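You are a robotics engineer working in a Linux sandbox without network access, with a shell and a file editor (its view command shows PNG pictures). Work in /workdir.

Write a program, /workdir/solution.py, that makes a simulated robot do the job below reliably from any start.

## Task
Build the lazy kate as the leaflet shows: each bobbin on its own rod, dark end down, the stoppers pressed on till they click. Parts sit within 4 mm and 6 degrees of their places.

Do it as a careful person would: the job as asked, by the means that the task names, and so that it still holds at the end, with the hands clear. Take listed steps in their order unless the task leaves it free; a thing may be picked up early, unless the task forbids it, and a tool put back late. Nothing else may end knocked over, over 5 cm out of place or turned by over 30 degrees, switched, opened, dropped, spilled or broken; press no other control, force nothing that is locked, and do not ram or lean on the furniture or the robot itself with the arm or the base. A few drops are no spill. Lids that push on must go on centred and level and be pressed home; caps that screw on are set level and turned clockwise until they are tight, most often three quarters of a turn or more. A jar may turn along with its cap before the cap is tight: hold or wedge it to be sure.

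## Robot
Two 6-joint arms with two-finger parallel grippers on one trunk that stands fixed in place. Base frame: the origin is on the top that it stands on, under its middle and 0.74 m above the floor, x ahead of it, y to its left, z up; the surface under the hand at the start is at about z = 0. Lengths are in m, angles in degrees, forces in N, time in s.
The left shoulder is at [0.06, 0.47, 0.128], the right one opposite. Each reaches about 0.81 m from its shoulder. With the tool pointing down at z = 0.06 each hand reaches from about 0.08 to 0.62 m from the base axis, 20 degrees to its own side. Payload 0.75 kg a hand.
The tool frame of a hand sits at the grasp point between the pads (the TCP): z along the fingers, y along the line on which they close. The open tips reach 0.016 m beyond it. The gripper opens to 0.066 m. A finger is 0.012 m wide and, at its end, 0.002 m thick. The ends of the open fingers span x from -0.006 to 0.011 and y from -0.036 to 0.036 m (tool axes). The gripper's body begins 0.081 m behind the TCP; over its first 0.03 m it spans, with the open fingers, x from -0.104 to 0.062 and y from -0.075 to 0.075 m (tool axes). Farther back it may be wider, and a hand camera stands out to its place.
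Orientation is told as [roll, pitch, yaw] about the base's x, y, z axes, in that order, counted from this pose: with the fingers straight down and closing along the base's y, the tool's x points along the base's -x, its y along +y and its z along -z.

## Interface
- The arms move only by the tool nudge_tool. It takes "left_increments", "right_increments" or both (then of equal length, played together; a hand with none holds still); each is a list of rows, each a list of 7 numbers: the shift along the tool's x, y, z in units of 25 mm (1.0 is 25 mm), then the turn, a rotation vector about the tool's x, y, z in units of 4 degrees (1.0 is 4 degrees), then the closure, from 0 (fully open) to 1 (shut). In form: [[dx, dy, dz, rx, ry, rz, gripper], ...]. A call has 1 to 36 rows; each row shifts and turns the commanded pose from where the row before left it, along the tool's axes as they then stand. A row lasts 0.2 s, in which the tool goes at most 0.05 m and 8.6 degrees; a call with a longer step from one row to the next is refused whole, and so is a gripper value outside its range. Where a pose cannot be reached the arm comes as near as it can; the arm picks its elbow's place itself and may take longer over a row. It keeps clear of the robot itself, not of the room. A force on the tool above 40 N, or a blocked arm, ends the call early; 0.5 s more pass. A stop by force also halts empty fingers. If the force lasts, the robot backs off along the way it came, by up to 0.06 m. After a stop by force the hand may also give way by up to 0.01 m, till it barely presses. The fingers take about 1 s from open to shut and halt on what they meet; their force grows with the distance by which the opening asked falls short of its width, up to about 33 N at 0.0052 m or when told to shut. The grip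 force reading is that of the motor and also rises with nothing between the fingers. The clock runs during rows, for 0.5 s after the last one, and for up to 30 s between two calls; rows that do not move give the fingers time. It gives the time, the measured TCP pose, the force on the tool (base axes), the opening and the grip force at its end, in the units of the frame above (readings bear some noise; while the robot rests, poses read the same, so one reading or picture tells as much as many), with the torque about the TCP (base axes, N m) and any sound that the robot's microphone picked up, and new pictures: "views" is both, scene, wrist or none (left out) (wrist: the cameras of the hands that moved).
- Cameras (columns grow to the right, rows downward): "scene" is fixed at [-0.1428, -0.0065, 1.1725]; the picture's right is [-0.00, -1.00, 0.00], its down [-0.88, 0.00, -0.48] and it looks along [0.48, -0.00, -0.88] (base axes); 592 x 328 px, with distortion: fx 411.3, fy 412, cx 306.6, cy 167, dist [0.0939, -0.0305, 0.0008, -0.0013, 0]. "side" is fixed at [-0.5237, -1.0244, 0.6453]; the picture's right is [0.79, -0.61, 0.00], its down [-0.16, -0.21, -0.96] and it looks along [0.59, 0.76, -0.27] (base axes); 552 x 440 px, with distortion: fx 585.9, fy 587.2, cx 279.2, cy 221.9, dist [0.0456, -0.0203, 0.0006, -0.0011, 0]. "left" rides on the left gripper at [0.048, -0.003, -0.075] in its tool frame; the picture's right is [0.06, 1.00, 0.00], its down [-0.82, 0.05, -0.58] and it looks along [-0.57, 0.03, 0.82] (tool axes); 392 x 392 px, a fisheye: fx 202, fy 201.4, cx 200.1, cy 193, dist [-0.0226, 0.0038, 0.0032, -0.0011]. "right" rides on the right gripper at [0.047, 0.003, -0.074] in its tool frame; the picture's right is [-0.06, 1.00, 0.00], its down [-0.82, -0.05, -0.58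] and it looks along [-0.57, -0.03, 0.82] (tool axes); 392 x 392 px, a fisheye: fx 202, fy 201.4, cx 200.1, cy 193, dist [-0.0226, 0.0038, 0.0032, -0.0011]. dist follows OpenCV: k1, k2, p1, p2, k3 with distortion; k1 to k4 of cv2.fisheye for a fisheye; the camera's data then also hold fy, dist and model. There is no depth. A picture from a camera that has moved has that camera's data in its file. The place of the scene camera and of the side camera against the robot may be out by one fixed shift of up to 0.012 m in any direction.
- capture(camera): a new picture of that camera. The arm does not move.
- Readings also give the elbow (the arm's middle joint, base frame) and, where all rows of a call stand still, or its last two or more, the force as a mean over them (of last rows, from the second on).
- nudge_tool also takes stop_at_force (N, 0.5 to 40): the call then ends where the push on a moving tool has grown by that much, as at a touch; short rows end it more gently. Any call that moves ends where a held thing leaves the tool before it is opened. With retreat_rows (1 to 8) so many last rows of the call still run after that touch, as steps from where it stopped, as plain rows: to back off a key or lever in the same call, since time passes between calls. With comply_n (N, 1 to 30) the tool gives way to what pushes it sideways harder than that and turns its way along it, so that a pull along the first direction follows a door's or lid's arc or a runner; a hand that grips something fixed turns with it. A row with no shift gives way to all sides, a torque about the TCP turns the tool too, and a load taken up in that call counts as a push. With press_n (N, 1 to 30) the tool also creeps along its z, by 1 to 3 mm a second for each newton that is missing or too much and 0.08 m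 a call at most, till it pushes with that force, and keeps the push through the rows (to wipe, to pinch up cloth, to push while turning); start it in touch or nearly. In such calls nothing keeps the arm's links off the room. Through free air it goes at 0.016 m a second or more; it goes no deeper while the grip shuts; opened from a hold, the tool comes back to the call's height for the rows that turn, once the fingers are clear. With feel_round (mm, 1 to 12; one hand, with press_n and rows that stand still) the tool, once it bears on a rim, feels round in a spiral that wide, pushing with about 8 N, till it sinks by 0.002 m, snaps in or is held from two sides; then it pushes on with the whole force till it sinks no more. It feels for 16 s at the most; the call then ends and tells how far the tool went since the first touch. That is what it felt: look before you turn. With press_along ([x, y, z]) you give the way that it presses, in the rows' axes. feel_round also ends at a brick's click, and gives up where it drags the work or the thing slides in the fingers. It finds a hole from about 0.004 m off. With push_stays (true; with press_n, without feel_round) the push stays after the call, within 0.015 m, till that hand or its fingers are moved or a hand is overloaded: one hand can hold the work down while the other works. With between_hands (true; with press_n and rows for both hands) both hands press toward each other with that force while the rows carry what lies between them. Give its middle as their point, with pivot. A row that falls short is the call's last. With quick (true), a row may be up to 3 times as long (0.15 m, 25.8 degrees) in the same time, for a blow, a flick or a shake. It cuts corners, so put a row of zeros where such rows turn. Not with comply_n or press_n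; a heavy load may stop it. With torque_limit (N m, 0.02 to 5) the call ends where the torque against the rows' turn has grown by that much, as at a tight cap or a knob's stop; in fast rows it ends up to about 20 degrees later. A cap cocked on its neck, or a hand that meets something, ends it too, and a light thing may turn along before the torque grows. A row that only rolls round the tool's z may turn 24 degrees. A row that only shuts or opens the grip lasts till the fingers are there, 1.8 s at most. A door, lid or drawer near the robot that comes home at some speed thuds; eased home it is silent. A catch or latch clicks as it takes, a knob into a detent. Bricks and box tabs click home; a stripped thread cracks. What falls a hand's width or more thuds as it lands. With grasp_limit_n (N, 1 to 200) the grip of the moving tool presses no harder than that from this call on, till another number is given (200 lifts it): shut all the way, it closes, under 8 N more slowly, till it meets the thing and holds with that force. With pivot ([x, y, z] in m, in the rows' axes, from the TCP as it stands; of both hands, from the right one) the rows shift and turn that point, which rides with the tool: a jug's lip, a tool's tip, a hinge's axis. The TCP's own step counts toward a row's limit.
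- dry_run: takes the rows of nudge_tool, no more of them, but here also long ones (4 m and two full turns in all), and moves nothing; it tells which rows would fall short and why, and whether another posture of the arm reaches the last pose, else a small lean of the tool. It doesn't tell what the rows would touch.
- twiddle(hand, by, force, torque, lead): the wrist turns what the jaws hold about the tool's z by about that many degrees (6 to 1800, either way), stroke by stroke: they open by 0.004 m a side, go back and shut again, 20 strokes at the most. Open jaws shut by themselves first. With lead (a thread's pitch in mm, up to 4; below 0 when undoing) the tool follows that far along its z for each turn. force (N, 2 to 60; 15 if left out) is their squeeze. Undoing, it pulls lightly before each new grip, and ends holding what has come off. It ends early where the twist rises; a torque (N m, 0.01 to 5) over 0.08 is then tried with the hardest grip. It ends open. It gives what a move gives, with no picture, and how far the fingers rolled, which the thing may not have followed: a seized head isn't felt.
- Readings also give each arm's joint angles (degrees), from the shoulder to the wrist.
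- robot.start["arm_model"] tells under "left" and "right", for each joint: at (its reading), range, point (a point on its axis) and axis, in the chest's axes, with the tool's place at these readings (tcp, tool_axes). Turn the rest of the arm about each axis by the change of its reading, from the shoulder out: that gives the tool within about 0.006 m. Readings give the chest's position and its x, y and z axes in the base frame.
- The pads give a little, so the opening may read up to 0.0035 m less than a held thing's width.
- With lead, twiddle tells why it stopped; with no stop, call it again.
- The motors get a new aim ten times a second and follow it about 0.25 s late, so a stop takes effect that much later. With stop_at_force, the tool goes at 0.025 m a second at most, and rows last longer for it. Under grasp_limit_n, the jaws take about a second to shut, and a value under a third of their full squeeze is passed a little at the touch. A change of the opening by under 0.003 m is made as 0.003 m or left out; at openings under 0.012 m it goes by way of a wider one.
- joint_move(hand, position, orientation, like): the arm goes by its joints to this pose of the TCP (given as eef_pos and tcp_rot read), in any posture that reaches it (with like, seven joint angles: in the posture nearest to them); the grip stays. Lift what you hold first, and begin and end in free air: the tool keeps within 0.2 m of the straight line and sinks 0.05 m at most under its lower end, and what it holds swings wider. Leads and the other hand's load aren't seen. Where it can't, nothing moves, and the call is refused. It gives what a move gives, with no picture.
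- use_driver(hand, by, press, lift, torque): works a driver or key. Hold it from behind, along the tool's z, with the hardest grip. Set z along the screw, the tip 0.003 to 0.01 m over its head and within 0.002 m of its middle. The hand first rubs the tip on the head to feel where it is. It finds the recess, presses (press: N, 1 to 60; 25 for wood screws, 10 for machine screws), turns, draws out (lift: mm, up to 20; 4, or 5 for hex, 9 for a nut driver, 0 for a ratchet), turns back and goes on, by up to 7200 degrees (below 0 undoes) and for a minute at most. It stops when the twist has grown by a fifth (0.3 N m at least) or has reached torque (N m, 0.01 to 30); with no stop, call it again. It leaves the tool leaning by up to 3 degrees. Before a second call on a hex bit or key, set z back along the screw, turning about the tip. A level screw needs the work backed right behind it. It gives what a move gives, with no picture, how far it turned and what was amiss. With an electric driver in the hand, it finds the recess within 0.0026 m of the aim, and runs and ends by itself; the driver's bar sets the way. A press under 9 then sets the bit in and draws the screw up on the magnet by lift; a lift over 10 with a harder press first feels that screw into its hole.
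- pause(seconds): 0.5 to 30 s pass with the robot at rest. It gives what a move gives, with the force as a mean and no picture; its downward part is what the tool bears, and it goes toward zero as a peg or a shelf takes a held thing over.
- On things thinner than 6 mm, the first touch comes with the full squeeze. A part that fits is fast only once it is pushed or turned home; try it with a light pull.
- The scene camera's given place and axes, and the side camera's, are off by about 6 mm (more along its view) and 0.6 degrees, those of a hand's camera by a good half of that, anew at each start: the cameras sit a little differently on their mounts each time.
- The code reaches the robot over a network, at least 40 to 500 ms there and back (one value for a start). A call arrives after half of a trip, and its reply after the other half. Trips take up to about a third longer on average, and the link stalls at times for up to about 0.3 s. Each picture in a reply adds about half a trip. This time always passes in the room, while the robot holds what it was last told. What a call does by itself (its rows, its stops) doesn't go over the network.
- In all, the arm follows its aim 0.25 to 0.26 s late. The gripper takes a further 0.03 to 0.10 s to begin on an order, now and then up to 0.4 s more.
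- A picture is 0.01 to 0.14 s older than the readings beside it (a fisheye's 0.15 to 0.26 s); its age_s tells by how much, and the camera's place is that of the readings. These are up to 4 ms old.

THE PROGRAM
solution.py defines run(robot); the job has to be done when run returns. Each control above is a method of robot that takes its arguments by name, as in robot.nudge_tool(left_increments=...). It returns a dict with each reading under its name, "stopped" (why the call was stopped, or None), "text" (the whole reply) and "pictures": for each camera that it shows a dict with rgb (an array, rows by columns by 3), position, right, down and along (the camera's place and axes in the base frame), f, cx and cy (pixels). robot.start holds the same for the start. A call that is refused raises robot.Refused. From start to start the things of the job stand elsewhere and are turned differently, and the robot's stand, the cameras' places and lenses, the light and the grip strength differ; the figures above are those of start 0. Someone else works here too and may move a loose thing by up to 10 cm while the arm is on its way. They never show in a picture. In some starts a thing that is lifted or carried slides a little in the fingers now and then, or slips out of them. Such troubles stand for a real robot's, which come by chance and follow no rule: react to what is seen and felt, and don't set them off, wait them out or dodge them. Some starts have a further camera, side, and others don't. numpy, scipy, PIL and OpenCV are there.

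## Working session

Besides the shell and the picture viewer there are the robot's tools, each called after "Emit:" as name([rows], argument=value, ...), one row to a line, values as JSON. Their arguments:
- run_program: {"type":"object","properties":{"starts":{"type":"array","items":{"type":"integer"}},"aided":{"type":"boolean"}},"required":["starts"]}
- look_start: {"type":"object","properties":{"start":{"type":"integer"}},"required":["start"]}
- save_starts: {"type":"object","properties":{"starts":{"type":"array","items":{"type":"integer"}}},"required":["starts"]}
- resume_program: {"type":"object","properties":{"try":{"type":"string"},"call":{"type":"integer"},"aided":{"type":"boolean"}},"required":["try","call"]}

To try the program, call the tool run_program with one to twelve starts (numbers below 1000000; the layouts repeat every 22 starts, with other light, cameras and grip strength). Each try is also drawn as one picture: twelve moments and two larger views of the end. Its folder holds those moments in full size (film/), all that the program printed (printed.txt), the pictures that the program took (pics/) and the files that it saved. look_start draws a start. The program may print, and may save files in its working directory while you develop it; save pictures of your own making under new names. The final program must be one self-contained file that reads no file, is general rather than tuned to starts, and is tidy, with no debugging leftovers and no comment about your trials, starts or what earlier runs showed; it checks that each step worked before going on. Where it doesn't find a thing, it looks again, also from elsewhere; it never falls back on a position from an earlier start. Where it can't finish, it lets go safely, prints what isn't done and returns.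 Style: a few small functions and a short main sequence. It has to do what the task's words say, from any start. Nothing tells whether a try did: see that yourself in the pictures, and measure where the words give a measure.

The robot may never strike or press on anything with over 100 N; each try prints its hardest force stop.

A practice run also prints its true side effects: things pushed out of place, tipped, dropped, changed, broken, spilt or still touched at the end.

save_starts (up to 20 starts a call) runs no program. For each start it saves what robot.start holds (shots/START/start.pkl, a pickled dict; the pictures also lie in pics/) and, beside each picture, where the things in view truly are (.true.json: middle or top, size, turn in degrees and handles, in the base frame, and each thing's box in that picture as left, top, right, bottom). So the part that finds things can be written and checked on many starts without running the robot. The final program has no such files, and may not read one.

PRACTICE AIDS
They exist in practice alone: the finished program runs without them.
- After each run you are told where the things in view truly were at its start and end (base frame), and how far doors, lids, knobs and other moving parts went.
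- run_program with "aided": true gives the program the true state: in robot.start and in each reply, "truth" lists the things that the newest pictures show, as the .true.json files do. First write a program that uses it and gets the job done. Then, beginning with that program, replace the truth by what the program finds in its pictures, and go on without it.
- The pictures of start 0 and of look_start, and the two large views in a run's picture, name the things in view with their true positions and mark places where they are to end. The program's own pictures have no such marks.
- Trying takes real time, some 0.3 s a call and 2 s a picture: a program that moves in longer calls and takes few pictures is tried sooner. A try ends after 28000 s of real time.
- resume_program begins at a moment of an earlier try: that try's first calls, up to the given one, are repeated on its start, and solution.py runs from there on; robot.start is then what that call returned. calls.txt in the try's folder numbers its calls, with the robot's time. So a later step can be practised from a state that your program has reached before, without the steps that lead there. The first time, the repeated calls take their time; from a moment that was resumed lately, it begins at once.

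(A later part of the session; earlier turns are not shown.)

```bash
cd /workdir; cat src/10_geometry.py src/20_shapes.py src/30_vision.py
```

```text
"""Build the lazy kate in the leaflet's order: rods, felt pads, bobbins, stoppers.

Outline models of the parts are fitted to the pictures. That tells where the parts are and, by
the board, where the soft arms truly are. One hand works while the other watches from the side.
Shapes are given in mm, everything else is in m, rad and N unless it says otherwise.
"""
import contextlib
import functools
import itertools

import cv2
import numpy as np
from numpy.linalg import inv, norm
from scipy import ndimage
from scipy.spatial.transform import Rotation

MM, DEG = 1e-3, np.pi / 180
X, Y, UP = np.eye(3)
RANDOM = np.random.default_rng(0)


class Trouble(Exception):
    """A step did not work."""


# ---------------------------------------------------------------- geometry

def unit(v):
    return v / np.maximum(norm(v, axis=-1, keepdims=True), 1e-12)


def frame(position=(0, 0, 0), axes=np.eye(3)):
    pose = np.zeros(np.broadcast_shapes(np.shape(position)[:-1], np.shape(axes)[:-2]) + (4, 4))
    pose[..., :3, :3], pose[..., :3, 3], pose[..., 3, 3] = axes, position, 1
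    return pose


def spin(axis, angle):
    return twist(np.multiply.outer(angle, np.r_[0, 0, 0, axis]))


def twist(step):
    """The pose that a shift and a rotation vector lead to."""
    turn = Rotation.from_rotvec(step[..., 3:].reshape(-1, 3)).as_matrix()
    return frame(step[..., :3], turn.reshape(step.shape[:-1] + (3, 3)))


def untwist(pose):
    return np.r_[pose[:3, 3], Rotation.from_matrix(pose[:3, :3]).as_rotvec()]


def apply(pose, points):
    return points @ np.swapaxes(pose[..., :3, :3], -1, -2) + pose[..., None, :3, 3]


def raised(pose, height):
    return frame(np.multiply.outer(height, UP)) @ pose


def heading(vector):
    return np.arctan2(vector[1], vector[0])


def lean(pose):
    return np.arccos(np.clip(pose[2, 2], -1, 1))


TURNS = spin(UP, np.arange(0, 360, 10) * DEG)
RING = TURNS[::3, :3, 0]


# ---------------------------------------------------------------- shapes

# Colours as logarithms of brightness, red over green and green over blue, and how far each may be off.
COLOURS = {"mat": (-.7, -.22, .1, .5, .08, .06), "pine": (-.3, .1, .23, .35, .06, .06),
           "walnut": (-.85, .28, .26, .35, .08, .08), "beech": (-.45, .17, .32, .4, .07, .08),
           "dark": (-1.3, .23, .29, .35, .12, .11), "cherry": (-.75, .37, .38, .45, .09, .11),
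           "felt": (-.55, 0, .03, .45, .05, .05), "grey": (-.45, .05, .15, .45, .05, .06),
           "steel": (-.8, .03, .15, .4, .1, .1), "brass": (-.8, .14, .5, .45, .1, .17),
           "orange": (-1.05, .56, .64, .45, .14, .2), "teal": (-1.2, -.62, .07, .45, .22, .08)}


class Shape:
    """Edges and colours to look for in pictures, and solids that block sight and motion."""

    def __init__(self):
        self.edges = np.zeros((0, 6))
        self.skin = np.zeros((0, 4))
        self.spots = np.zeros((0, 8))
        self.solids = []

    def line(self, start, end, count):
        start, way = np.array(start) * MM, np.subtract(end, start) * MM
        points = start + way * (np.arange(count)[:, None] + .5) / count
        self.edges = np.vstack([self.edges, np.c_[points, np.tile(way / count, (count, 1))]])
        return self

    def ring(self, radius, z, y=0):
        count = int(np.clip(2.2 * radius, 14, 50))
        angle = (np.arange(count) + .5) * 2 * np.pi / count
        out = np.c_[np.cos(angle), np.sin(angle), 0 * angle]
        points = (radius * out + (0, y, z)) * MM
        self.edges = np.vstack([self.edges, np.c_[points, np.cross(UP, out) * 2 * np.pi * radius * MM / count]])
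        return self

    def wall(self, profile, step):
        """A turned surface through these (radius, z) points; its outline depends on the view."""
        for start, end in zip(np.array(profile), np.array(profile[1:])):
            count = max(1, int(norm(end - start) / step))
            points = start + (end - start) * (np.arange(count)[:, None] + .5) / count
            self.skin = np.vstack([self.skin, np.c_[points, np.tile((end - start) / count, (count, 1))] * MM])
        return self

    def spot(self, colour, points, normals, weight):
        """Spots of a colour. With a weight below zero they lie just outside, where it must not show."""
        points, normals = np.broadcast_arrays(np.multiply(points, MM), normals)
        label = np.tile((list(COLOURS).index(colour), weight / len(points)), (len(points), 1))
        self.spots = np.vstack([self.spots, np.c_[points, normals, label]])
        return self

    def band(self, colour, radius, heights, weight, facing=0):
        """Rings of spots that face outward, up (1) or down (-1)."""
        angle = np.arange(8 * len(heights)) * np.pi / 4 + np.repeat(np.arange(len(heights)), 8)
        out = np.c_[np.cos(angle), np.sin(angle), 0 * angle]
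        return self.spot(colour, radius * out + np.repeat(heights, 8)[:, None] * UP, facing * UP if facing else out, weight)

    def chief(self):
        """The spots that have the colour which was given first."""
        return self.spots[(self.spots[:, 6] == self.spots[0, 6]) & (self.spots[:, 7] > 0)]

    def heart(self):
        return frame(UP * self.chief()[:, 2].mean())

    def block(self, x, y, z, step=0):
        low, high = np.array([x, y, z], float).T
        self.solids.append(((low + high) / 2 * MM, (high - low) / 2 * MM, False))
        for corner, axis in itertools.product(itertools.product(x, y, z), range(3)):
            if step and corner[axis] == low[axis]:
                length = high[axis] - low[axis]
                self.line(corner, corner + np.eye(3)[axis] * length, max(1, int(length / step)))
        return self

    def drum(self, radius, bottom, top, x=0, y=0):
        half = np.array([radius, radius, (top - bottom) / 2])
        self.solids.append((np.array([x, y, (top + bottom) / 2]) * MM, half * MM, True))
        return self

    def outline(self, eye):
        """Middles and lengthwise spans of the pieces of all edges, as seen from the eye."""
        r, z, dr, dz = self.skin.T
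        cosine = (dz * r - dr * (z - eye[2])) / (dz * norm(eye[:2]) + 1e-15)
        seen = np.abs(cosine) < .97
        angle = heading(eye) + np.arccos(cosine[seen]) * [[1], [-1]]
        r, z, dr, dz = self.skin[seen].T
        c, s = np.cos(angle), np.sin(angle)
        rim = np.stack(np.broadcast_arrays(r * c, r * s, z, dr * c, dr * s, dz), -1)
        return np.hsplit(np.vstack([self.edges, rim.reshape(-1, 6)]), 2)

    def hides(self, eye, points):
        hidden, way = np.zeros(len(points), bool), points - eye + 1e-12
        for middle, half, is_round in self.solids:
            start, half = eye - middle, half - .4 * MM
            near, far = np.sort([(-half - start) / way, (half - start) / way], 0)
            near, far = near.max(1), far.min(1)
            if is_round:
                a, b = (way[:, :2] ** 2).sum(1), way[:, :2] @ start[:2]
                root = np.sqrt(np.maximum(b * b - a * (start[:2] @ start[:2] - half[0] ** 2), 0))
                near, far = np.maximum(near, (-b - root) / a), np.minimum(far, (root - b) / a)
            hidden |= (near < np.minimum(far, 1)) & (far > 0)
        return hidden

    def top(self, points):
        """How high the solids reach at these places."""
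        return np.max([(middle[2] + half[2]) * (np.abs(points - middle) < half)[..., :2].all(-1)
                       for middle, half, _ in self.solids], 0)

    def distance(self, points):
        nearest = np.full(points.shape[:-1], np.inf)
        for middle, half, is_round in self.solids:
            x, y, z = np.moveaxis(np.abs(points - middle), -1, 0)
            out = np.array([np.hypot(x, y) - half[0], z - half[2]] if is_round
                           else [x - half[0], y - half[1], z - half[2]])
            outside = np.sqrt((np.maximum(out, 0) ** 2).sum(0))
            nearest = np.minimum(nearest, outside + np.minimum(out.max(0), 0))
        return nearest


class Body:
    """A shape at a place, which is counted from the body or arm that carries it."""

    def __init__(self, shape, place, carrier=None):
        self.shape, self.place, self.carrier = shape, place, carrier

    def pose(self):
        return self.carrier.pose() @ self.place if self.carrier else self.place

    def put(self, pose, carrier=None):
        self.place, self.carrier = inv(carrier.pose()) @ pose if carrier else pose, carrier

    def shift(self, step):
        self.place = self.place @ twist(step)


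def finger_edges(width):
    shape = Shape()
    for side, (start, end, count) in itertools.product((-1, 1), [
            ((-.8, 0, 15.8), (8.9, 0, 15.8), 6), ((-.8, 0, 15.8), (-24.6, 6.5, -50), 24),
            ((8.9, 2.4, 15.8), (18, 22.3, -30), 20), ((7.9, 4.5, -28), (11, 6.2, -44), 8),
            ((11.2, 7.5, -55.6), (19.2, 7.5, -55.6), 6)]):
        shape.line(*[(x, side * (width / 2 + y), z) for x, y, z in (start, end)], count)
    return shape


def board_shape():
    shape = Shape().block((-115, 115), (-335, 335), (0, 9), 8).block((23, 57), (167, 313), (9, 31), 6)
    for end in np.array([[-1], [1]]):
        shape.block((-30, 30), sorted(end * (130.5, 138.5)), (9, 20.7), 10)
        for side in ((-53.5, -45.5), (45.5, 53.5)):
            shape.block(side, sorted(end * (80, 120)), (9, 20.7), 10)
    for y in STANDS:
        shape.drum(9, 9, 17, -50, y).spot("felt", [(-62, y, 25), (-38, y, 25)], UP, .1)
    along = np.linspace(-1, 1, 20)
    shape.spot("walnut", list(itertools.product((-33, 0, 33), 120 * along, [39])), UP, 1)
    shape.spot("pine", list(itertools.product((-105, -80, 100), 325 * along, [9])), UP, 1)
    return shape.spot("mat", [*itertools.product([-128], 325 * along, [0]), *itertools.product(105 * along, (-348, 348), [0])], UP, 1)


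def bobbin_shape(yarn):
    return (Shape().ring(27.8, .5).ring(28, 13).ring(27.6, 94.5).ring(28, 100).ring(4.5, 100)
            .wall([(21, 15), (22.7, 25), (23.4, 54), (22.8, 80), (21.3, 93)], 3)
            .drum(28, 0, 13).drum(21, 13, 95).drum(22.8, 25, 80).drum(28, 94.5, 100)
            .band(yarn, 23, (22, 38, 54, 70), 2.4).band(yarn, 33, (30, 50, 70), -1.5).band("dark", 28, (4, 9), 1)
            .band("dark", 19, [0], .4, -1).band("beech", 20, [100], .4, 1).band("beech", 28, [97], .3))


# Places along the board: the base's holes with the yarn that the leaflet shows there, and the rods' and pads' holders.
YARNS, SOCKETS, STANDS = {0: "grey", -85: "teal", 85: "orange"}, (185, 240, 295), (170, 238, 306)
BOARD = board_shape()
BASE = Shape().block((-45, 45), (-130, 130), (9, 39), 5).ring(5.9, 39, 85).ring(5.9, 39).ring(5.9, 39, -85)
ROD = (Shape().ring(5.2, .4).ring(5.9, 19).ring(2.6, 149.6).wall([(5.7, 2), (5.7, 19)], 2)
       .wall([(3.9, 22), (3.9, 148)], 4).drum(5.7, .4, 19).drum(4, 19, 149)
       .band("brass", 4, (5, 14), 1).band("steel", 2, range(28, 150, 23), 2.4).band("steel", 10, (40, 85, 130), -2))
PAD = (Shape().ring(20, 0).ring(20, 8).ring(4.6, 8).wall([(20, 0), (20, 8)], 3).drum(20, 0, 8)
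       .band("felt", 10, [8], .4, 1).band("felt", 16, (8, 8), .7, 1).band("felt", 19, (4, 4), 1)
       .band("felt", 14, (0, 0), 1.1, -1).band("felt", 27, (4, 4), -2))
STOPPER = (Shape().ring(10.3, .2).ring(3.7, .2).ring(9, 25.6).wall([(10.3, .2), (12.5, 3.8), (12.8, 13), (12.2, 20.3), (9, 25.6)], 1.7)
           .drum(10.3, .2, 20).drum(9, .2, 25.6).drum(12.4, 3.8, 20).band("cherry", 11, (5, 13, 21), 2).band("cherry", 19, (8, 18), -2)
           .band("cherry", 7, [26], .6, 1).band("cherry", 7, [0], .6, -1))


# ---------------------------------------------------------------- fitting shapes to pictures

def sample(image, pixels, mode=cv2.INTER_LINEAR):
    flat = np.asarray(pixels, np.float32).reshape(-1, 2)
    table = np.resize(flat, (len(flat) // 1000 + 1, 1000, 2))
    values = cv2.remap(image, table, None, mode).reshape((-1,) + image.shape[2:])
    return values[:len(flat)].reshape(pixels.shape[:-1] + image.shape[2:])


class Camera(Body):
    """One picture with its lens and its place."""

    def __init__(self, picture):
        axes = Rotation.from_matrix(np.transpose([picture[k] for k in ("right", "down", "along")]))
        super().__init__(None, frame(picture["position"], axes.as_matrix()))
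        self.focal = np.array([picture["f"], picture.get("fy", picture["f"])])
        self.middle = np.array([picture["cx"], picture["cy"]])
        self.dist = np.array(picture.get("dist", np.zeros(5)), float)
        self.fisheye = picture.get("model") == "fisheye"
        self.rgb = np.asarray(picture["rgb"], np.float32) / 255
        self.lab = cv2.GaussianBlur(cv2.cvtColor(self.rgb, cv2.COLOR_RGB2Lab), (0, 0), .6)
        rows, columns = np.indices(self.rgb.shape[:2])
        self.depth = np.pad(np.full_like(rows[4:, 4:], 9, np.float32), 2)
        if self.fisheye:
            self.depth[np.hypot(columns - self.middle[0], rows - self.middle[1]) > 208] = 0

    def mask_black(self):
        """Leave out the robot, known by its colour."""
        black = (self.lab[..., 0] < 27) & (norm(self.lab[..., 1:], axis=2) < 6)
        brush = np.ones((7, 7))
        self.depth[cv2.dilate(cv2.morphologyEx(black.astype(np.uint8), cv2.MORPH_OPEN, brush), brush) > 0] = 0
        return self

    def mask(self, outline, depth=0):
        """Leave out what lies behind an outline that is given in the camera's own frame."""
        corners = [np.rint(self.pixels(outline)).astype(np.int32)]
        inside = cv2.polylines(cv2.fillPoly(np.zeros_like(self.depth), corners, 1), corners, True, 1, 3) > 0
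        self.depth[inside] = np.minimum(self.depth[inside], depth)

    def mask_balls(self, centres, radii):
        for centre, radius in zip(apply(inv(self.pose()), centres), radii):
            if centre[2] > radius > 0:
                across = unit(np.cross(centre, X))
                self.mask(centre + radius * RING[:, :2] @ [across, np.cross(unit(centre), across)], norm(centre))

    def likeness(self):
        """How like each of the known colours each pixel is."""
        red, green, blue = np.log(cv2.GaussianBlur(self.rgb, (0, 0), .5) + .04).transpose(2, 0, 1)
        colour = np.dstack([(red + green + blue) / 3, red - green, green - blue])
        return np.dstack([np.exp(-.35 * (((colour - known[:3]) / known[3:]) ** 2).sum(2))
                          for known in np.float32(list(COLOURS.values()))])

    def pixels(self, points):
        """Where points that are given in the camera's own frame show."""
        k = self.dist
        if self.fisheye:
            radius = norm(points[..., :2], axis=-1, keepdims=True) + 1e-12
            angle = np.arctan2(radius, points[..., 2:])
            bent = angle * np.polyval([*k[3::-1], 1], np.minimum(angle ** 2, 1.7))
            return points[..., :2] / radius * bent * self.focal + self.middle
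        flat = points[..., :2] / np.maximum(points[..., 2:], 1e-3)
        square = np.minimum((flat ** 2).sum(-1, keepdims=True), 2)
        bent = flat * (np.polyval([k[4], k[1], k[0], 1], square) + 2 * flat @ k[[3, 2], None])
        return (bent + square * k[[3, 2]]) * self.focal + self.middle

    def sees(self, points, scene):
        """The pixels of points of the room, and which of them are in plain sight."""
        pose = self.pose()
        local = apply(inv(pose), points)
        pixels = self.pixels(local)
        seen = sample(self.depth, pixels, cv2.INTER_NEAREST) > norm(local, axis=-1)
        for body in scene:
            into = inv(body.pose())
            seen[seen] = ~body.shape.hides((into @ pose)[:3, 3], apply(into, points[seen]))
        return pixels, seen

    def edges_near(self, pixels, normals, reach):
        """Offsets and strengths of the sharpest edges across each of these pixels."""
        offsets = np.arange(-reach - 2, reach + 2.1, .5)
        across = pixels[:, None] + normals[:, None] * offsets[:, None]
        along = normals[:, None, ::-1] * (-1.5, 1.5)
        a, b, c = (sample(self.lab, across + k * along) * np.float32([1, 1.3, 1.3]) for k in (-1, 0, 1))
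        slope = norm(ndimage.gaussian_filter1d(a + b + c, 1.2, axis=1, order=1), axis=2) * 2 / 3
        left, middle, right = slope[:, :-2], slope[:, 1:-1], slope[:, 2:]
        at = offsets[1:-1] + .25 * (left - right) / np.minimum(left - 2 * middle + right, -1e-6)
        sharp = np.maximum(slope - norm(c - a, axis=2) / 3, 0) * (sample(self.depth, across, cv2.INTER_NEAREST) > 0)
        sharp = sharp[:, 1:-1] * ((middle > left) & (middle >= right))
        best = np.argsort(-sharp, 1)[:, :max(3, int(reach * .6))]
        sharp = np.take_along_axis(sharp, best, 1) ** 2
        return np.float32([np.take_along_axis(at, best, 1), sharp / (sharp + 2.5 ** 2)])


class Freedom:
    """How a body or an arm may differ from what is believed, and how far a fit has moved it."""

    def __init__(self, thing, spread):
        spread = np.asarray(spread, float)
        self.thing, self.spread = thing, spread if spread.ndim == 2 else np.diag(spread)[:, spread > 0]
        self.taken = np.zeros(self.spread.shape[1])
        self.doubt = np.eye(len(self.taken))

    def take(self, step):
        self.taken += step
        self.thing.shift(self.spread @ step)


def loose(body, across, along, tilt, turn=0):
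    """Freedom in mm and degrees across and along the body's own z."""
    return Freedom(body, [across * MM, across * MM, along * MM, tilt * DEG, tilt * DEG, turn * DEG])


def motions(bodies, freedoms):
    """How each body moves in the room for a unit of each freedom."""
    back, columns = inv([body.pose() for body in bodies]), []
    for freedom in freedoms:
        for step in np.eye(len(freedom.taken)) * 1e-3:
            freedom.take(step)
            moved = np.array([body.pose() for body in bodies]) @ back * 1e3
            freedom.take(-step)
            columns.append(moved[:, [0, 1, 2, 2, 0, 1], [3, 3, 3, 1, 2, 0]])
    return dict(zip(bodies, np.stack(columns, -1)))


def evidence(camera, bodies, scene, moves, reach):
    """For each model edge in sight: the picture's edges near it, and how the freedoms move it."""
    pose, parts = camera.pose(), []
    for body in bodies:
        at = body.pose()
        points, tangents = body.shape.outline((inv(at) @ pose)[:3, 3])
        parts.append((apply(at, points), tangents @ at[:3, :3].T, np.tile(moves[body], (len(points), 1, 1))))
    points, tangents, move = (np.concatenate(column) for column in zip(*parts))
    pixels, seen = camera.sees(points, scene)
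    points, pixels, move = points[seen], pixels[seen], move[seen] - moves[camera]
    slopes = (camera.pixels(apply(inv(pose), points[:, None] + 1e-5 * np.eye(3))) - pixels[:, None]) * 1e5
    spans = np.einsum("nk,nkp->np", tangents[seen], slopes)
    normals = unit(spans)[:, ::-1] * (1, -1)
    pull = np.einsum("nkp,np->nk", slopes, normals)
    effect = np.einsum("nk,nkf->nf", np.c_[pull, np.cross(points, pull)], move)
    apart = np.diff(np.cumsum(np.minimum(norm(spans, axis=1) / 2, 1)).astype(int), prepend=0) > 0
    return (*camera.edges_near(pixels[apart], normals[apart], reach), effect[apart])


def fit(cameras, bodies, scene, freedoms, reaches=(12, 3, 2), guesses=40):
    """Use the freedoms to lay the bodies' edges on the pictures' edges, within so many pixels.

    Returns how many edge points are in sight and what share of them lies on an edge.
    """
    cuts = np.cumsum([0] + [len(freedom.taken) for freedom in freedoms])
    for reach in reaches:
        moves = motions([*cameras, *bodies], freedoms)
        found = [evidence(camera, bodies, scene, moves, reach) for camera in cameras]
        at, strength, effect = (np.vstack(column) for column in zip(*found))
        if not len(at):
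            return 0, 0
        taken = np.concatenate([freedom.taken for freedom in freedoms])
        steps = RANDOM.normal(size=(guesses + 1, len(taken))) * np.linspace(0, 2.5, guesses + 1)[:, None]
        coarsest = np.maximum(np.resize([.05, .3, .15] if guesses else .25, guesses + 1) * reach, .8)
        for blur in np.geomspace(coarsest, max(reach / 25, .6), 10 if guesses else 5)[..., None]:
            miss = at - (steps @ effect.T)[..., None].astype(np.float32)
            vote = strength * np.exp(miss * miss * np.float32(-.5 / blur[..., None] ** 2))
            total = vote.sum(2) + .15
            trust = .3 / total / blur ** 2
            stiffness = (effect.T * (vote.sum(2) * trust)[:, None]) @ effect + np.eye(len(taken))
            push = ((vote * miss).sum(2) * trust) @ effect - taken - steps
            steps = steps + np.linalg.solve(stiffness, push[..., None])[..., 0]
        best = (.3 * np.log(total).sum(1) - .5 * ((taken + steps) ** 2).sum(1)).argmax()
        doubt, guesses = inv(stiffness[best]), 0
        for freedom, a, b in zip(freedoms, cuts, cuts[1:]):
            freedom.take(steps[best, a:b])
            freedom.doubt = doubt[a:b, a:b]
    return len(at), (strength * (np.abs(miss[best]) < 1)).max(1).mean()


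def resemblance(cameras, spots, poses, scene=()):
    """How well the pictures' colours speak for a shape's spots at each pose, and how much of them is in sight."""
    points = apply(poses, spots[:, :3])
    normals, (colour, weight) = spots[:, 3:6] @ poses[:, :3, :3].transpose(0, 2, 1), spots[:, 6:].T
    score = sight = 0
    for camera in cameras:
        way = camera.pose()[:3, 3] - points
        facing = (unit(way) * normals).sum(2)
        pixels, seen = camera.sees(points, scene)
        column, row = np.rint(pixels * seen[..., None]).astype(int).transpose(2, 0, 1)
        like = camera.likeness[row, column, colour.astype(int)]
        share = seen * weight * np.minimum(camera.focal[0] / norm(way, axis=2) / 1000, 1)
        inside, outside = share * (weight > 0) * np.maximum(facing, 0), share * (weight < 0) * (np.abs(facing) < .4)
        score, sight = score + (inside * (like - .3) + outside * like).sum(1), sight + inside.sum(1)
    return score, sight
```

```bash
cd /workdir; cat src/40_arm.py src/50_parts.py src/60_room.py
```

```text
# ---------------------------------------------------------------- arms

UPPER, FORE, HAND, OPEN = .3059, .3, .2, .066
FLANGE = np.array([[0., 0, 1], [0, 1, 0], [-1, 0, 0]])
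DOWN = np.diag([-1., 1, -1])
LIMITS = np.array([[-170, -175, 22, -165, 12, -168], [170, -14, 150, 165, 120, 168]]) * DEG
FRICTION = np.array([.15, .6, .33, .15, .15, .15]) * DEG
SAG = np.array([0, -.85, -.43, 0, -.1, 0]) * DEG
STIFFNESS = np.array([110, 250, 280, 80, 85, 30])
OFFSET = np.array([2, 1.5, 1.5, 4, 2.5, 2.5]) * DEG
PLAY = np.array([.4, .3, .4, .7, .7, .7]) * DEG
STAND = np.array([12, 12]) * MM
FINGERTIP = np.array([8.9, 0, 15.8]) * MM
FINGER = np.array([(-28, 7, -80), (-26, 6.7, -54), (-.8, 0, 15.8), (8.9, 0, 15.8), (8.9, 2.4, 15.8), (19, 23, -32),
                   (19, 50, -35), (18, 90, -70), (0, 50, -80)]) * MM
# Balls that fill a finger and the hand: x, y, z, radius and the room that each needs.
FINGER_BALLS = np.array([(.7, 1, 13, 0, 1), (7.4, 1, 13, 0, 1), (3, 5, 2, 5, 3), (-5, 8, -12, 6, 4), (8, 9, -12, 7, 4),
                         (-9, 12, -30, 9, 6), (9, 13, -30, 10, 6), (-13, 14, -52, 13, 8), (8, 14, -52, 13, 8)]) * MM
HAND_BALLS = np.array([*[(0, y, -90, 28, 10) for y in (-50, -25, 0, 25, 50)], (48, 0, -87, 18, 8),
                       *[(x, y, -77, 13, 10) for x in (-15, 15) for y in (-63, 63)],
                       (-55, 0, -111, 28, 10), (-84, 0, -111, 28, 10), (-84, 0, -135, 28, 10),
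                       (0, 0, -130, 42, 12), (0, 0, -165, 42, 12)]) * MM


def eased(count):
    share = np.arange(1, count + 1) / count
    return share * share * (3 - 2 * share)


class Arm:
    """An arm whose joints lag behind their aims, and whose true place differs from its readings.

    The error is learnt from pictures: a lasting offset and some play for each joint, and a shift of the shoulder.
    """

    def __init__(self, robot, hand):
        self.robot, self.hand, self.closure, self.load, self.clicks = robot, hand, 0., None, 0
        self.shoulder = np.add(robot.start["chest position"], robot.start["arm_model"][hand]["point"][1])
        self.side = np.sign(self.shoulder[1])
        self.error, self.spread = np.zeros(14), np.diag(np.r_[OFFSET, PLAY, STAND] ** 2)
        self.motors, self.known = None, (None, None)
        self.note(robot.start)
        self.mount = self.find_mount(Camera(robot.start["pictures"][hand]))
        self.take_aim()

    def find_mount(self, camera):
        """Where the camera sits on the hand, by the fingers in its picture."""
        camera.place = inv(self.forward(self.motors)) @ camera.place
        fingers = Body(finger_edges(self.width / MM), frame())
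        fit([camera], [fingers], [], [loose(camera, 3, 5, .3, .3)], (26, 6, 2, 2))
        return camera.place

    def stand(self):
        return frame([*self.error[12:], 0])

    def links(self, joints):
        """The poses of the six links, each at its own joint, and of the tool."""
        c, s = np.cos(joints), np.sin(joints)
        pose, poses = self.stand() @ frame(self.shoulder), []
        for i, (a, b, length) in enumerate([(0, 1, 0), (2, 0, 0), (2, 0, UPPER), (1, 2, FORE), (2, 0, 0), (1, 2, 0)]):
            step = frame(np.broadcast_to(X * length, joints.shape[:-1] + (3,)))
            step[..., a, a] = step[..., b, b] = c[..., i]
            step[..., b, a], step[..., a, b] = s[..., i], -s[..., i]
            pose = pose @ step
            poses.append(pose)
        return poses + [pose @ frame(X * HAND, FLANGE)]

    def forward(self, joints):
        return self.links(joints)[-1]

    def inverse(self, pose):
        wrist = pose[..., :3, 3] - HAND * pose[..., :3, 2] - self.shoulder - self.stand()[:3, 3]
        far, waist = norm(wrist, axis=-1), np.arctan2(wrist[..., 1], wrist[..., 0])
        elbow = np.arccos(np.clip((far ** 2 - UPPER ** 2 - FORE ** 2) / (2 * UPPER * FORE), -1, 1))
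        pitch = -np.arcsin(wrist[..., 2] / far) - np.arctan2(FORE * np.sin(elbow), UPPER + FORE * np.cos(elbow))
        rest = (spin(Y, -pitch - elbow) @ spin(UP, -waist) @ pose)[..., :3, :3] @ FLANGE.T
        return np.stack([waist, pitch, elbow, np.arctan2(rest[..., 1, 0], -rest[..., 2, 0]),
                         np.arccos(np.clip(rest[..., 0, 0], -1, 1)), np.arctan2(rest[..., 0, 1], rest[..., 0, 2])], -1)

    def joints(self):
        return self.motors + self.error[:6] + self.error[6:12]

    def pose(self):
        key = self.error.tobytes() + self.motors.tobytes()
        if self.known[0] != key:
            self.known = key, self.forward(self.joints())
        return self.known[1]

    def shift(self, step):
        self.error = self.error + step

    def balls(self, joints, width, carried=False):
        """Centres, radii and needed room of balls that fill the arm, its hand and what it carries."""
        finger = FINGER_BALLS + (0, width / 2, 0, 0, 0)
        balls = [finger, finger * (1, -1, 1, 1, 1), HAND_BALLS]
        if carried and self.load:
            points = apply(self.load.place, self.load.shape.outline(X)[0][::4])
            balls.append(np.c_[points, np.tile((0, 4 * MM), (len(points), 1))])
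        balls, links = np.vstack(balls), self.links(joints)
        forearm = np.linspace(0, FORE, 7)[:, None] * X
        centres = np.concatenate([apply(links[-1], balls[:, :3]), apply(links[2], forearm)], -2)
        return centres, np.r_[balls[:, 3], [45 * MM] * 7], np.r_[balls[:, 4], [15 * MM] * 7]

    def body(self, joints):
        shape = Shape()
        for (x, y, z), radius, _ in zip(*(column / MM for column in self.balls(joints, self.width))):
            shape.drum(radius, z - radius, z + radius, x, y)
        return Body(shape, frame())

    def note(self, reply):
        """Take in the readings. What was learnt about the play fades as the joints turn."""
        axes = Rotation.from_euler("xyz", reply[self.hand + "_tcp_rot"], degrees=True).as_matrix()
        motors = self.inverse(self.stand() @ frame(reply[self.hand + "_eef_pos"], axes @ DOWN))
        if self.motors is not None:
            kept = np.exp(-np.abs(motors - self.motors) / (3 * DEG))
            fade = np.r_[np.ones(6), kept, 1, 1]
            self.error = self.error * fade
            self.spread = self.spread * np.outer(fade, fade) + np.diag(
                np.r_[(1 - kept) * (.08 * DEG) ** 2, (1 - kept ** 2) * PLAY ** 2 + (.03 * DEG) ** 2, (STAND / 60) ** 2])
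        self.reply, self.motors, self.width = reply, motors, reply[self.hand + "_grip_width"]
        self.force = np.array(reply[self.hand + "_wrist_force"])
        self.clicks += any(sound in str(reply.get("heard")) for sound in ("snap", "click"))

    def take_aim(self):
        """Make the commanded pose known: command the pose that holds the arm where it is."""
        self.lag, self.trend = SAG, np.zeros(6)
        self.aim = inv(self.stand()) @ self.forward(self.motors + SAG)
        angles = Rotation.from_matrix(self.aim[:3, :3] @ DOWN).as_euler("xyz", degrees=True)
        try:
            self.note(self.robot.joint_move(hand=self.hand, position=self.aim[:3, 3].tolist(),
                                            orientation=angles.tolist(), like=self.reply[self.hand + "_joint angles"]))
        except self.robot.Refused:
            pass

    def line(self, start, goal, pace=25 * MM):
        """Joint angles, one set for each row, along a straight line between two poses."""
        way = np.r_[goal[:3, 3] - start[:3, 3], untwist(inv(start) @ goal)[3:]]
        count = int(1.5 * max(norm(way[:3]) / pace, norm(way[3:]) / (4 * DEG))) + 2
        share = eased(count)[:, None]
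        return self.inverse(frame(share * way[:3]) @ start @ twist(share * way * [0, 0, 0, 1, 1, 1]))

    def swing(self, start, goal):
        """The same, straight between two sets of joint angles."""
        poses = self.forward(np.linspace(start, goal, 9))
        steps = np.array([untwist(step) for step in inv(poses[:-1]) @ poses[1:]])
        count = int(12 * max(norm(steps[:, :3], axis=1).max() / (30 * MM), norm(steps[:, 3:], axis=1).max() / (5.5 * DEG))) + 2
        return start + eased(count)[:, None] * (goal - start)

    def yielding(self, force, point):
        """How far the joints give when the tool pushes with this force at this point."""
        links = np.array(self.links(self.joints())[:6])
        axes = links[np.arange(6), :3, [2, 1, 1, 0, 1, 0]]
        return np.cross(axes, point - links[:, :3, 3]) @ force / STIFFNESS

    def follow(self, path, give=0, **options):
        """Go through these joint angles. In touch with something, give is aimed beyond them."""
        here, rows = self.joints(), []
        for last, joints, beyond in zip([here, *path], path, give + 0 * path):
            self.trend = np.clip(self.trend + (joints - last) / (.1 * DEG), -1, 1)
            self.meant = joints - self.error[:6] - self.error[6:12] * np.exp(-np.abs(joints - here) / (3 * DEG))
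            aim = inv(self.stand()) @ self.forward(self.meant + self.lag + self.trend * FRICTION + beyond)
            step = untwist(inv(self.aim) @ aim)
            parts = int(max(norm(step[:3]) / (48 * MM), norm(step[3:]) / (8.3 * DEG))) + 1
            rows += [[*(step[:3] / (25 * MM * parts)).tolist(), *(step[3:] / (4 * DEG * parts)).tolist(), self.closure]] * parts
            self.aim = self.aim @ np.linalg.matrix_power(twist(step / parts), parts)
        self.send(rows, **options)

    def learn_lag(self, gain=.9):
        """After a move through free air: aim so much farther as the joints fell short."""
        self.lag = SAG + np.clip(self.lag - SAG + gain * (self.meant - self.motors), -DEG, DEG)

    def send(self, rows, **options):
        for first in range(0, len(rows), 36):
            self.note(self.robot.nudge_tool(**{self.hand + "_increments": rows[first:first + 36]}, **options))
            if self.reply["stopped"]:
                reason = self.reply["stopped"]
                self.take_aim()
                raise Trouble(f"the {self.hand} arm was stopped: {reason}")

    def move(self, goal, pace=15 * MM, give=0):
        self.follow(self.line(self.pose(), goal, pace), give)

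    def run_in(self, goal, back):
        """Come at the goal from a way back, with each joint turning the same way as ever, which is repeatable."""
        away = frame(back) @ goal
        way = self.inverse(away) - self.inverse(goal)
        turning = self.inverse(away) + np.where(way < -.05 * DEG, -1, 1) * np.maximum(np.abs(way) / 2, DEG)
        start = frame(back / 2) @ self.pose()
        self.follow(np.vstack([self.line(self.pose(), start), self.swing(self.inverse(start), turning),
                               np.linspace(turning, self.inverse(away), 5), self.line(away, goal, 4 * MM)]))

    def grip(self, width, **options):
        self.closure = float(np.clip(1 - width / OPEN, 0, 1))
        self.send([[0] * 6 + [self.closure]], **options)

    def camera(self):
        self.send([[0] * 6 + [self.closure]], views="wrist")
        return self.view(self.reply["pictures"][self.hand])

    def view(self, picture):
        camera = Camera(picture)
        camera.place, camera.carrier = self.mount, self
        finger = np.linspace(FINGER[:-1], FINGER[1:], 6, axis=1).reshape(-1, 3) + Y * self.width / 2
        for side in (-1, 1):
            camera.mask(apply(inv(self.mount), finger * (1, side, 1)))
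        return camera


# ---------------------------------------------------------------- parts

def tool(position, azimuth, tilt):
    """The tool's pose when it points down, tilted toward the azimuth."""
    return frame(position) @ spin(UP, azimuth * DEG) @ spin(Y, -tilt * DEG) @ frame(axes=DOWN)


def backed(pose, distance):
    return pose @ frame(np.multiply.outer(distance, -UP))


class Kind:
    """What parts of one kind share: their size, how they are gripped and how far they go in.

    Holds are (height on the part, depth in the fingers); drops are the heights from which
    it may be let slide home. The first hold, tilt and drop are the ones to prefer.
    """

    def __init__(self, height, width, opening, squeeze, holds, tilts, depth, drops):
        self.squeeze, self.drops = squeeze, np.array(drops) * MM
        self.height, self.width, self.opening, self.depth = np.array([height, width, opening, depth]) * MM
        self.grips, self.costs = [], []
        for (rank, (z, depth)), tilt in itertools.product(enumerate(holds), tilts):
            z = z if abs(tilt) <= 90 else height - z
            self.grips.append(tool(z * MM * UP, 0, tilt) @ frame(np.array([-3.3, 0, -depth]) * MM))
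            self.costs.append(.4 * rank + min(abs(tilt - tilts[0]) / 60, 1))
        self.grips, self.costs = np.array(self.grips), np.array(self.costs)


RODS = Kind(150, 8, 30, 200, [(55, 4), (75, 12)], [45, 55, 90, -45, -55], 22, [2])
PADS = Kind(8, 40, 58, 6, [(4.5, 9), (5.5, 13)], [50, 55, 45, 35, 20], 128, [12, 30, 55, 90])
BOBBINS = Kind(100, 46.5, 66, 200, [(55, 3)], [45, 55, 35, 90, -45, -55, 125, 135, -125, -135], 120, [2, 25])
STOPPERS = Kind(26, 25, 46, 200, [(14, 8), (15, 11)], [40, 30, 50, 20, 90, -40, -50, 130, 140, -130, -140], 12, [1])


class Part(Body):
    """A part of the kit. Its place is None while it is not known."""

    def __init__(self, name, kind, shape, place=None, carrier=None):
        super().__init__(shape, place, carrier)
        self.name, self.kind, self.holders = name, kind, [place] if carrier else []
        self.seat, self.clicked, self.failures, self.votes = None, False, 0, np.zeros(18)

    def forget(self):
        if self.seat:
            self.seat.part = None
        self.place = self.carrier = self.seat = None
        self.votes *= 0

    def middle(self):
        return (self.pose() @ frame(UP * self.kind.height / 2))[:3, 3]

    def freedom(self, scale=1):
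        """How it may have moved: between the fingers, in its hole, or where it stands."""
        if isinstance(self.carrier, Arm):
            x, y, z = self.place[:3, :3]
            tilt = .35 / scale if self.kind is PADS else 1
            shifts, turns = [2 * x, .4 * y / scale, 2 * z], [2 * tilt * y, tilt * unit(np.cross(y, UP))]
            pivot = inv(self.place)[:3, 3]
        elif self.kind is RODS and self.carrier:
            shifts, turns, pivot = np.diag([.5, .5, .5]), [1.5 * X, 1.5 * Y], 10 * MM * UP
        else:
            axes, tilt = self.pose()[:3, :3], 1.2 if self.kind.height > 50 * MM else .4
            shifts, turns, pivot = axes * [[2], [2], [.4]], axes * [[tilt], [tilt], [2]], UP * self.kind.height / 2
        shifts, turns = np.array(shifts) * MM, np.array(turns) * DEG
        return Freedom(self, scale * np.block([[shifts, 0 * shifts], [np.cross(pivot, turns), turns]]).T)


class Seat:
    """Where one of these parts goes: into a hole of the base, or over the top of the rod in that hole."""

    def __init__(self, parts, base, y, hole=None):
        self.parts, self.kind, self.base, self.y, self.hole, self.part = parts, parts[0].kind, base, y, hole, None
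        self.name = f"the {('middle', 'left', 'right')[np.sign(y)]} {parts[0].name}"

    def host(self):
        return self.hole.part if self.hole else self.base

    def plumb(self, height):
        """The pose of a part whose lower end is so high above the mouth, with the rod quite upright."""
        mouth = 39 * MM + (RODS.height - RODS.depth if self.hole else 0)
        return self.base.pose() @ raised(frame((0, self.y * MM, mouth)), height)

    def pose(self, height):
        """The same with the rod as it stands."""
        rod = self.hole and self.hole.part
        return rod.pose() @ raised(frame(UP * RODS.height), height) if rod else self.plumb(height)

    def home(self):
        return self.pose(-self.kind.depth)

    def offset(self, part):
        """Where the part's lower end is, counted from the mouth."""
        return (inv(self.pose(0)) @ part.pose())[:3, 3]

    def take(self, part):
        self.part, part.seat = part, self

    def done(self):
        return self.part is not None and (self.part.clicked or self.kind is not STOPPERS)


# ---------------------------------------------------------------- the workplace

FURNITURE = (Shape().block((133, 265), (-257, 257), (304, 625)).block((180, 230), (-900, 900), (0, 305))
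             .block((160, 180), (208, 230), (0, 305)).block((160, 180), (-230, -208), (0, 305))
             .block((-130, 120), (-795, -465), (0, 55)).block((-130, 120), (495, 830), (0, 65))
             .block((-900, 900), (-1200, 1200), (-100, 0)))
MAST = Shape().drum(55, 0, 55).drum(25, 0, 600)
COLUMNS = Shape().drum(28, 39, 147).drum(4, 39, 167, 0, -85).drum(4, 39, 167).drum(4, 39, 167, 0, 85)


class Workplace:
    """What is known about the room, and how the arms move in it without touching anything."""

    def __init__(self, robot):
        self.robot, self.least, self.ready = robot, 1., False
        self.arms = [Arm(robot, "left"), Arm(robot, "right")]
        self.board = Body(BOARD, frame())
        self.base = Body(BASE, frame(), self.board)
        self.columns = Body(COLUMNS, frame(), self.base)
        self.fixtures = [self.board, self.base, Body(FURNITURE, frame(), self.board), Body(MAST, frame())]
        rods = [Part("rod", RODS, ROD, frame(np.array([40, y, 13]) * MM), self.board) for y in SOCKETS]
        pads = [Part("felt pad", PADS, PAD, frame(np.array([-50, y, 17]) * MM), self.board) for y in STANDS]
        bobbins = [Part(colour + " bobbin", BOBBINS, bobbin_shape(colour)) for colour in YARNS.values()]
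        stoppers = [Part("stopper", STOPPERS, STOPPER) for _ in YARNS]
        self.kit = rods + pads + bobbins + stoppers
        holes = {y: Seat(rods, self.base, y) for y in sorted(YARNS)}
        self.steps = [list(holes.values()),
                      [Seat(pads, self.base, y, hole) for y, hole in holes.items()],
                      [Seat([bobbin], self.base, y, holes[y]) for y, bobbin in zip(YARNS, bobbins)],
                      [Seat(stoppers, self.base, y, hole) for y, hole in holes.items()]]

    def open_seats(self):
        """What is left to do in the first step of the leaflet that is not finished."""
        return next(filter(None, ([seat for seat in step if not seat.done()] for step in self.steps)), [])

    def parts(self):
        return [part for part in self.kit if part.place is not None]

    def lost(self):
        return [part for part in self.kit if part.place is None]

    def scene(self, *without):
        return [body for body in self.fixtures + self.parts() if body not in without]

    def clicks(self):
        return sum(arm.clicks for arm in self.arms)

    def other(self, arm):
        return self.arms[arm is self.arms[0]]

    def room(self, arm, joints, width, bodies, spare=0, carried=False):
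        """The least clearance of the arm, from these bodies and from its joints' stops; 1 is just enough."""
        room = np.minimum(joints - LIMITS[0], LIMITS[1] - joints).min(-1) / (4 * DEG)
        reached = room > 0
        centres, radii, needs = arm.balls(joints[reached], width, carried)
        gaps = np.min([body.shape.distance(apply(inv(body.pose()), centres)) for body in bodies], 0)
        gaps -= radii + (spare + 0 * room)[reached][:, None]
        room[reached] = np.minimum(room[reached], (gaps / needs).min(-1))
        return room

    def travel(self, arm, goal):
        """Go to a pose by the shortest of many routes that keeps clear of everything."""
        start, end = arm.joints(), arm.inverse(goal)
        bodies = self.scene(arm.load) + [self.other(arm).body(self.other(arm).joints())]
        width = max(arm.width, OPEN * (1 - arm.closure))
        ends = np.array([arm.pose(), goal])
        needed = min(1, self.room(arm, np.array([start, end]), width, bodies, 0, True).min() - .1)
        shifts = RANDOM.uniform((-.12, -.1, 0), (.04, .1, .24), (300, 2, 3)) * np.linspace(0, 1, 300)[:, None, None] ** .5
        vias = arm.inverse(frame(shifts) @ ends)
        routes = [[start, end]] + [[start, *via, end] for via in vias]
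        routes.sort(key=lambda route: norm(np.diff(route, axis=0) * (3, 3, 2, 1, 1, 1), axis=1).sum())
        for spare, route in itertools.product((25 * MM, 8 * MM), routes):
            path = np.vstack([np.linspace(a, b, 4 + int(norm(b - a) / (1.5 * DEG))) for a, b in zip(route, route[1:])])
            away = norm(arm.forward(path)[:, None, :3, 3] - ends[:, :3, 3], axis=2).min(1)
            if self.room(arm, path, width, bodies, np.clip(away / 4 - 3 * MM, 0, spare), True).min() >= needed:
                arm.lag = SAG
                return arm.follow(np.vstack([arm.swing(a, b) for a, b in zip(route, route[1:])]))
        raise Trouble(f"the {arm.hand} arm finds no free way")

    def park(self, arm):
        goal = tool((.25, .38 * arm.side, .27), -55 * arm.side, 20)
        if norm(arm.pose()[:3, 3] - goal[:3, 3]) > .04:
            arm.closure = arm.closure if arm.load else 0.
            self.travel(arm, goal)

    def watch(self, arm, worker, tools, points):
        """Bring the free hand to where it sees these points across the view of the working hand."""
        target, sight = points.mean(0), (tools[0] @ worker.mount)[:3, 3]
        poses = np.array([tool(target, azimuth, tilt) @ frame(-distance * arm.mount[:3, 2]) for azimuth, tilt, distance
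                          in itertools.product(range(-150, 151, 10), (20, 30), (.1, .13, .17, .21, .26))])
        hands = [worker.body(joints) for joints in worker.inverse(tools)]
        poses = poses[self.room(arm, arm.inverse(poses), OPEN, self.scene(worker.load) + hands, 12 * MM) >= 1]
        eyes = (poses @ arm.mount)[:, :3, 3]
        across = np.abs(np.cross(unit((eyes - target) * (1, 1, 0)), unit((sight - target) * (1, 1, 0)))[:, 2])
        merit = across / norm(eyes - target, axis=1)
        blocking = [body for body in self.scene(worker.load) if body.shape.distance(apply(inv(body.pose()), points)).min() > 2 * MM]
        for i in np.argsort(-merit)[:40]:
            hidden = [body.shape.hides(apply(inv(body.pose()), eyes[i:i + 1])[0], apply(inv(body.pose()), points))
                      for body in blocking + hands[:1]]
            merit[i] *= 1.05 - np.any(hidden, 0).mean()
        if len(poses):
            arm.closure = 0.
            self.travel(arm, poses[merit.argmax()])

    def orient(self, arm, camera, marks):
        """Find the hand's place by its picture, distrusting what was learnt if that fits clearly better."""
        camera.mask_balls(*self.other(arm).balls(self.other(arm).joints(), self.other(arm).width)[:2])
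        error, results = arm.error, []
        for distrust in (0, 1):
            arm.error = error
            freedom = Freedom(arm, np.linalg.cholesky(arm.spread + distrust * np.diag(np.r_[0 * OFFSET, 2 * PLAY, STAND / 6] ** 2)))
            count, match = fit([camera], marks, self.scene(), [freedom], (20 + 12 * distrust, 6, 3), 45)
            results.append((match - distrust * (.06 + 12 / (count + 1)), freedom, arm.error))
        _, freedom, arm.error = max(results, key=lambda result: result[0])
        return freedom

    def look(self, arms, *parts, scale=1):
        """Take pictures with these hands; learn where the hands are and where these parts are."""
        cameras, scene = [arm.camera() for arm in arms], self.scene()
        marks = [body for body in scene if not isinstance(body.carrier, Arm)]
        of_arms = [self.orient(arm, camera, marks) for arm, camera in zip(arms, cameras)]
        of_parts = [part.freedom(scale) for part in parts if part is not self.base]
        for freedom in of_parts:
            fit(cameras, [freedom.thing], scene, [freedom], (int(6 + 7 * scale), 3))
        fit(cameras, [body for body in scene if body in marks or body in parts], scene, of_arms + of_parts + [loose(self.base, .2, 0, 0, .1)], (3, 2), 0)
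        for arm, camera, freedom in zip(arms, cameras, of_arms):
            arm.spread = freedom.spread @ freedom.doubt @ freedom.spread.T
            camera.put(camera.pose())
        return cameras
```

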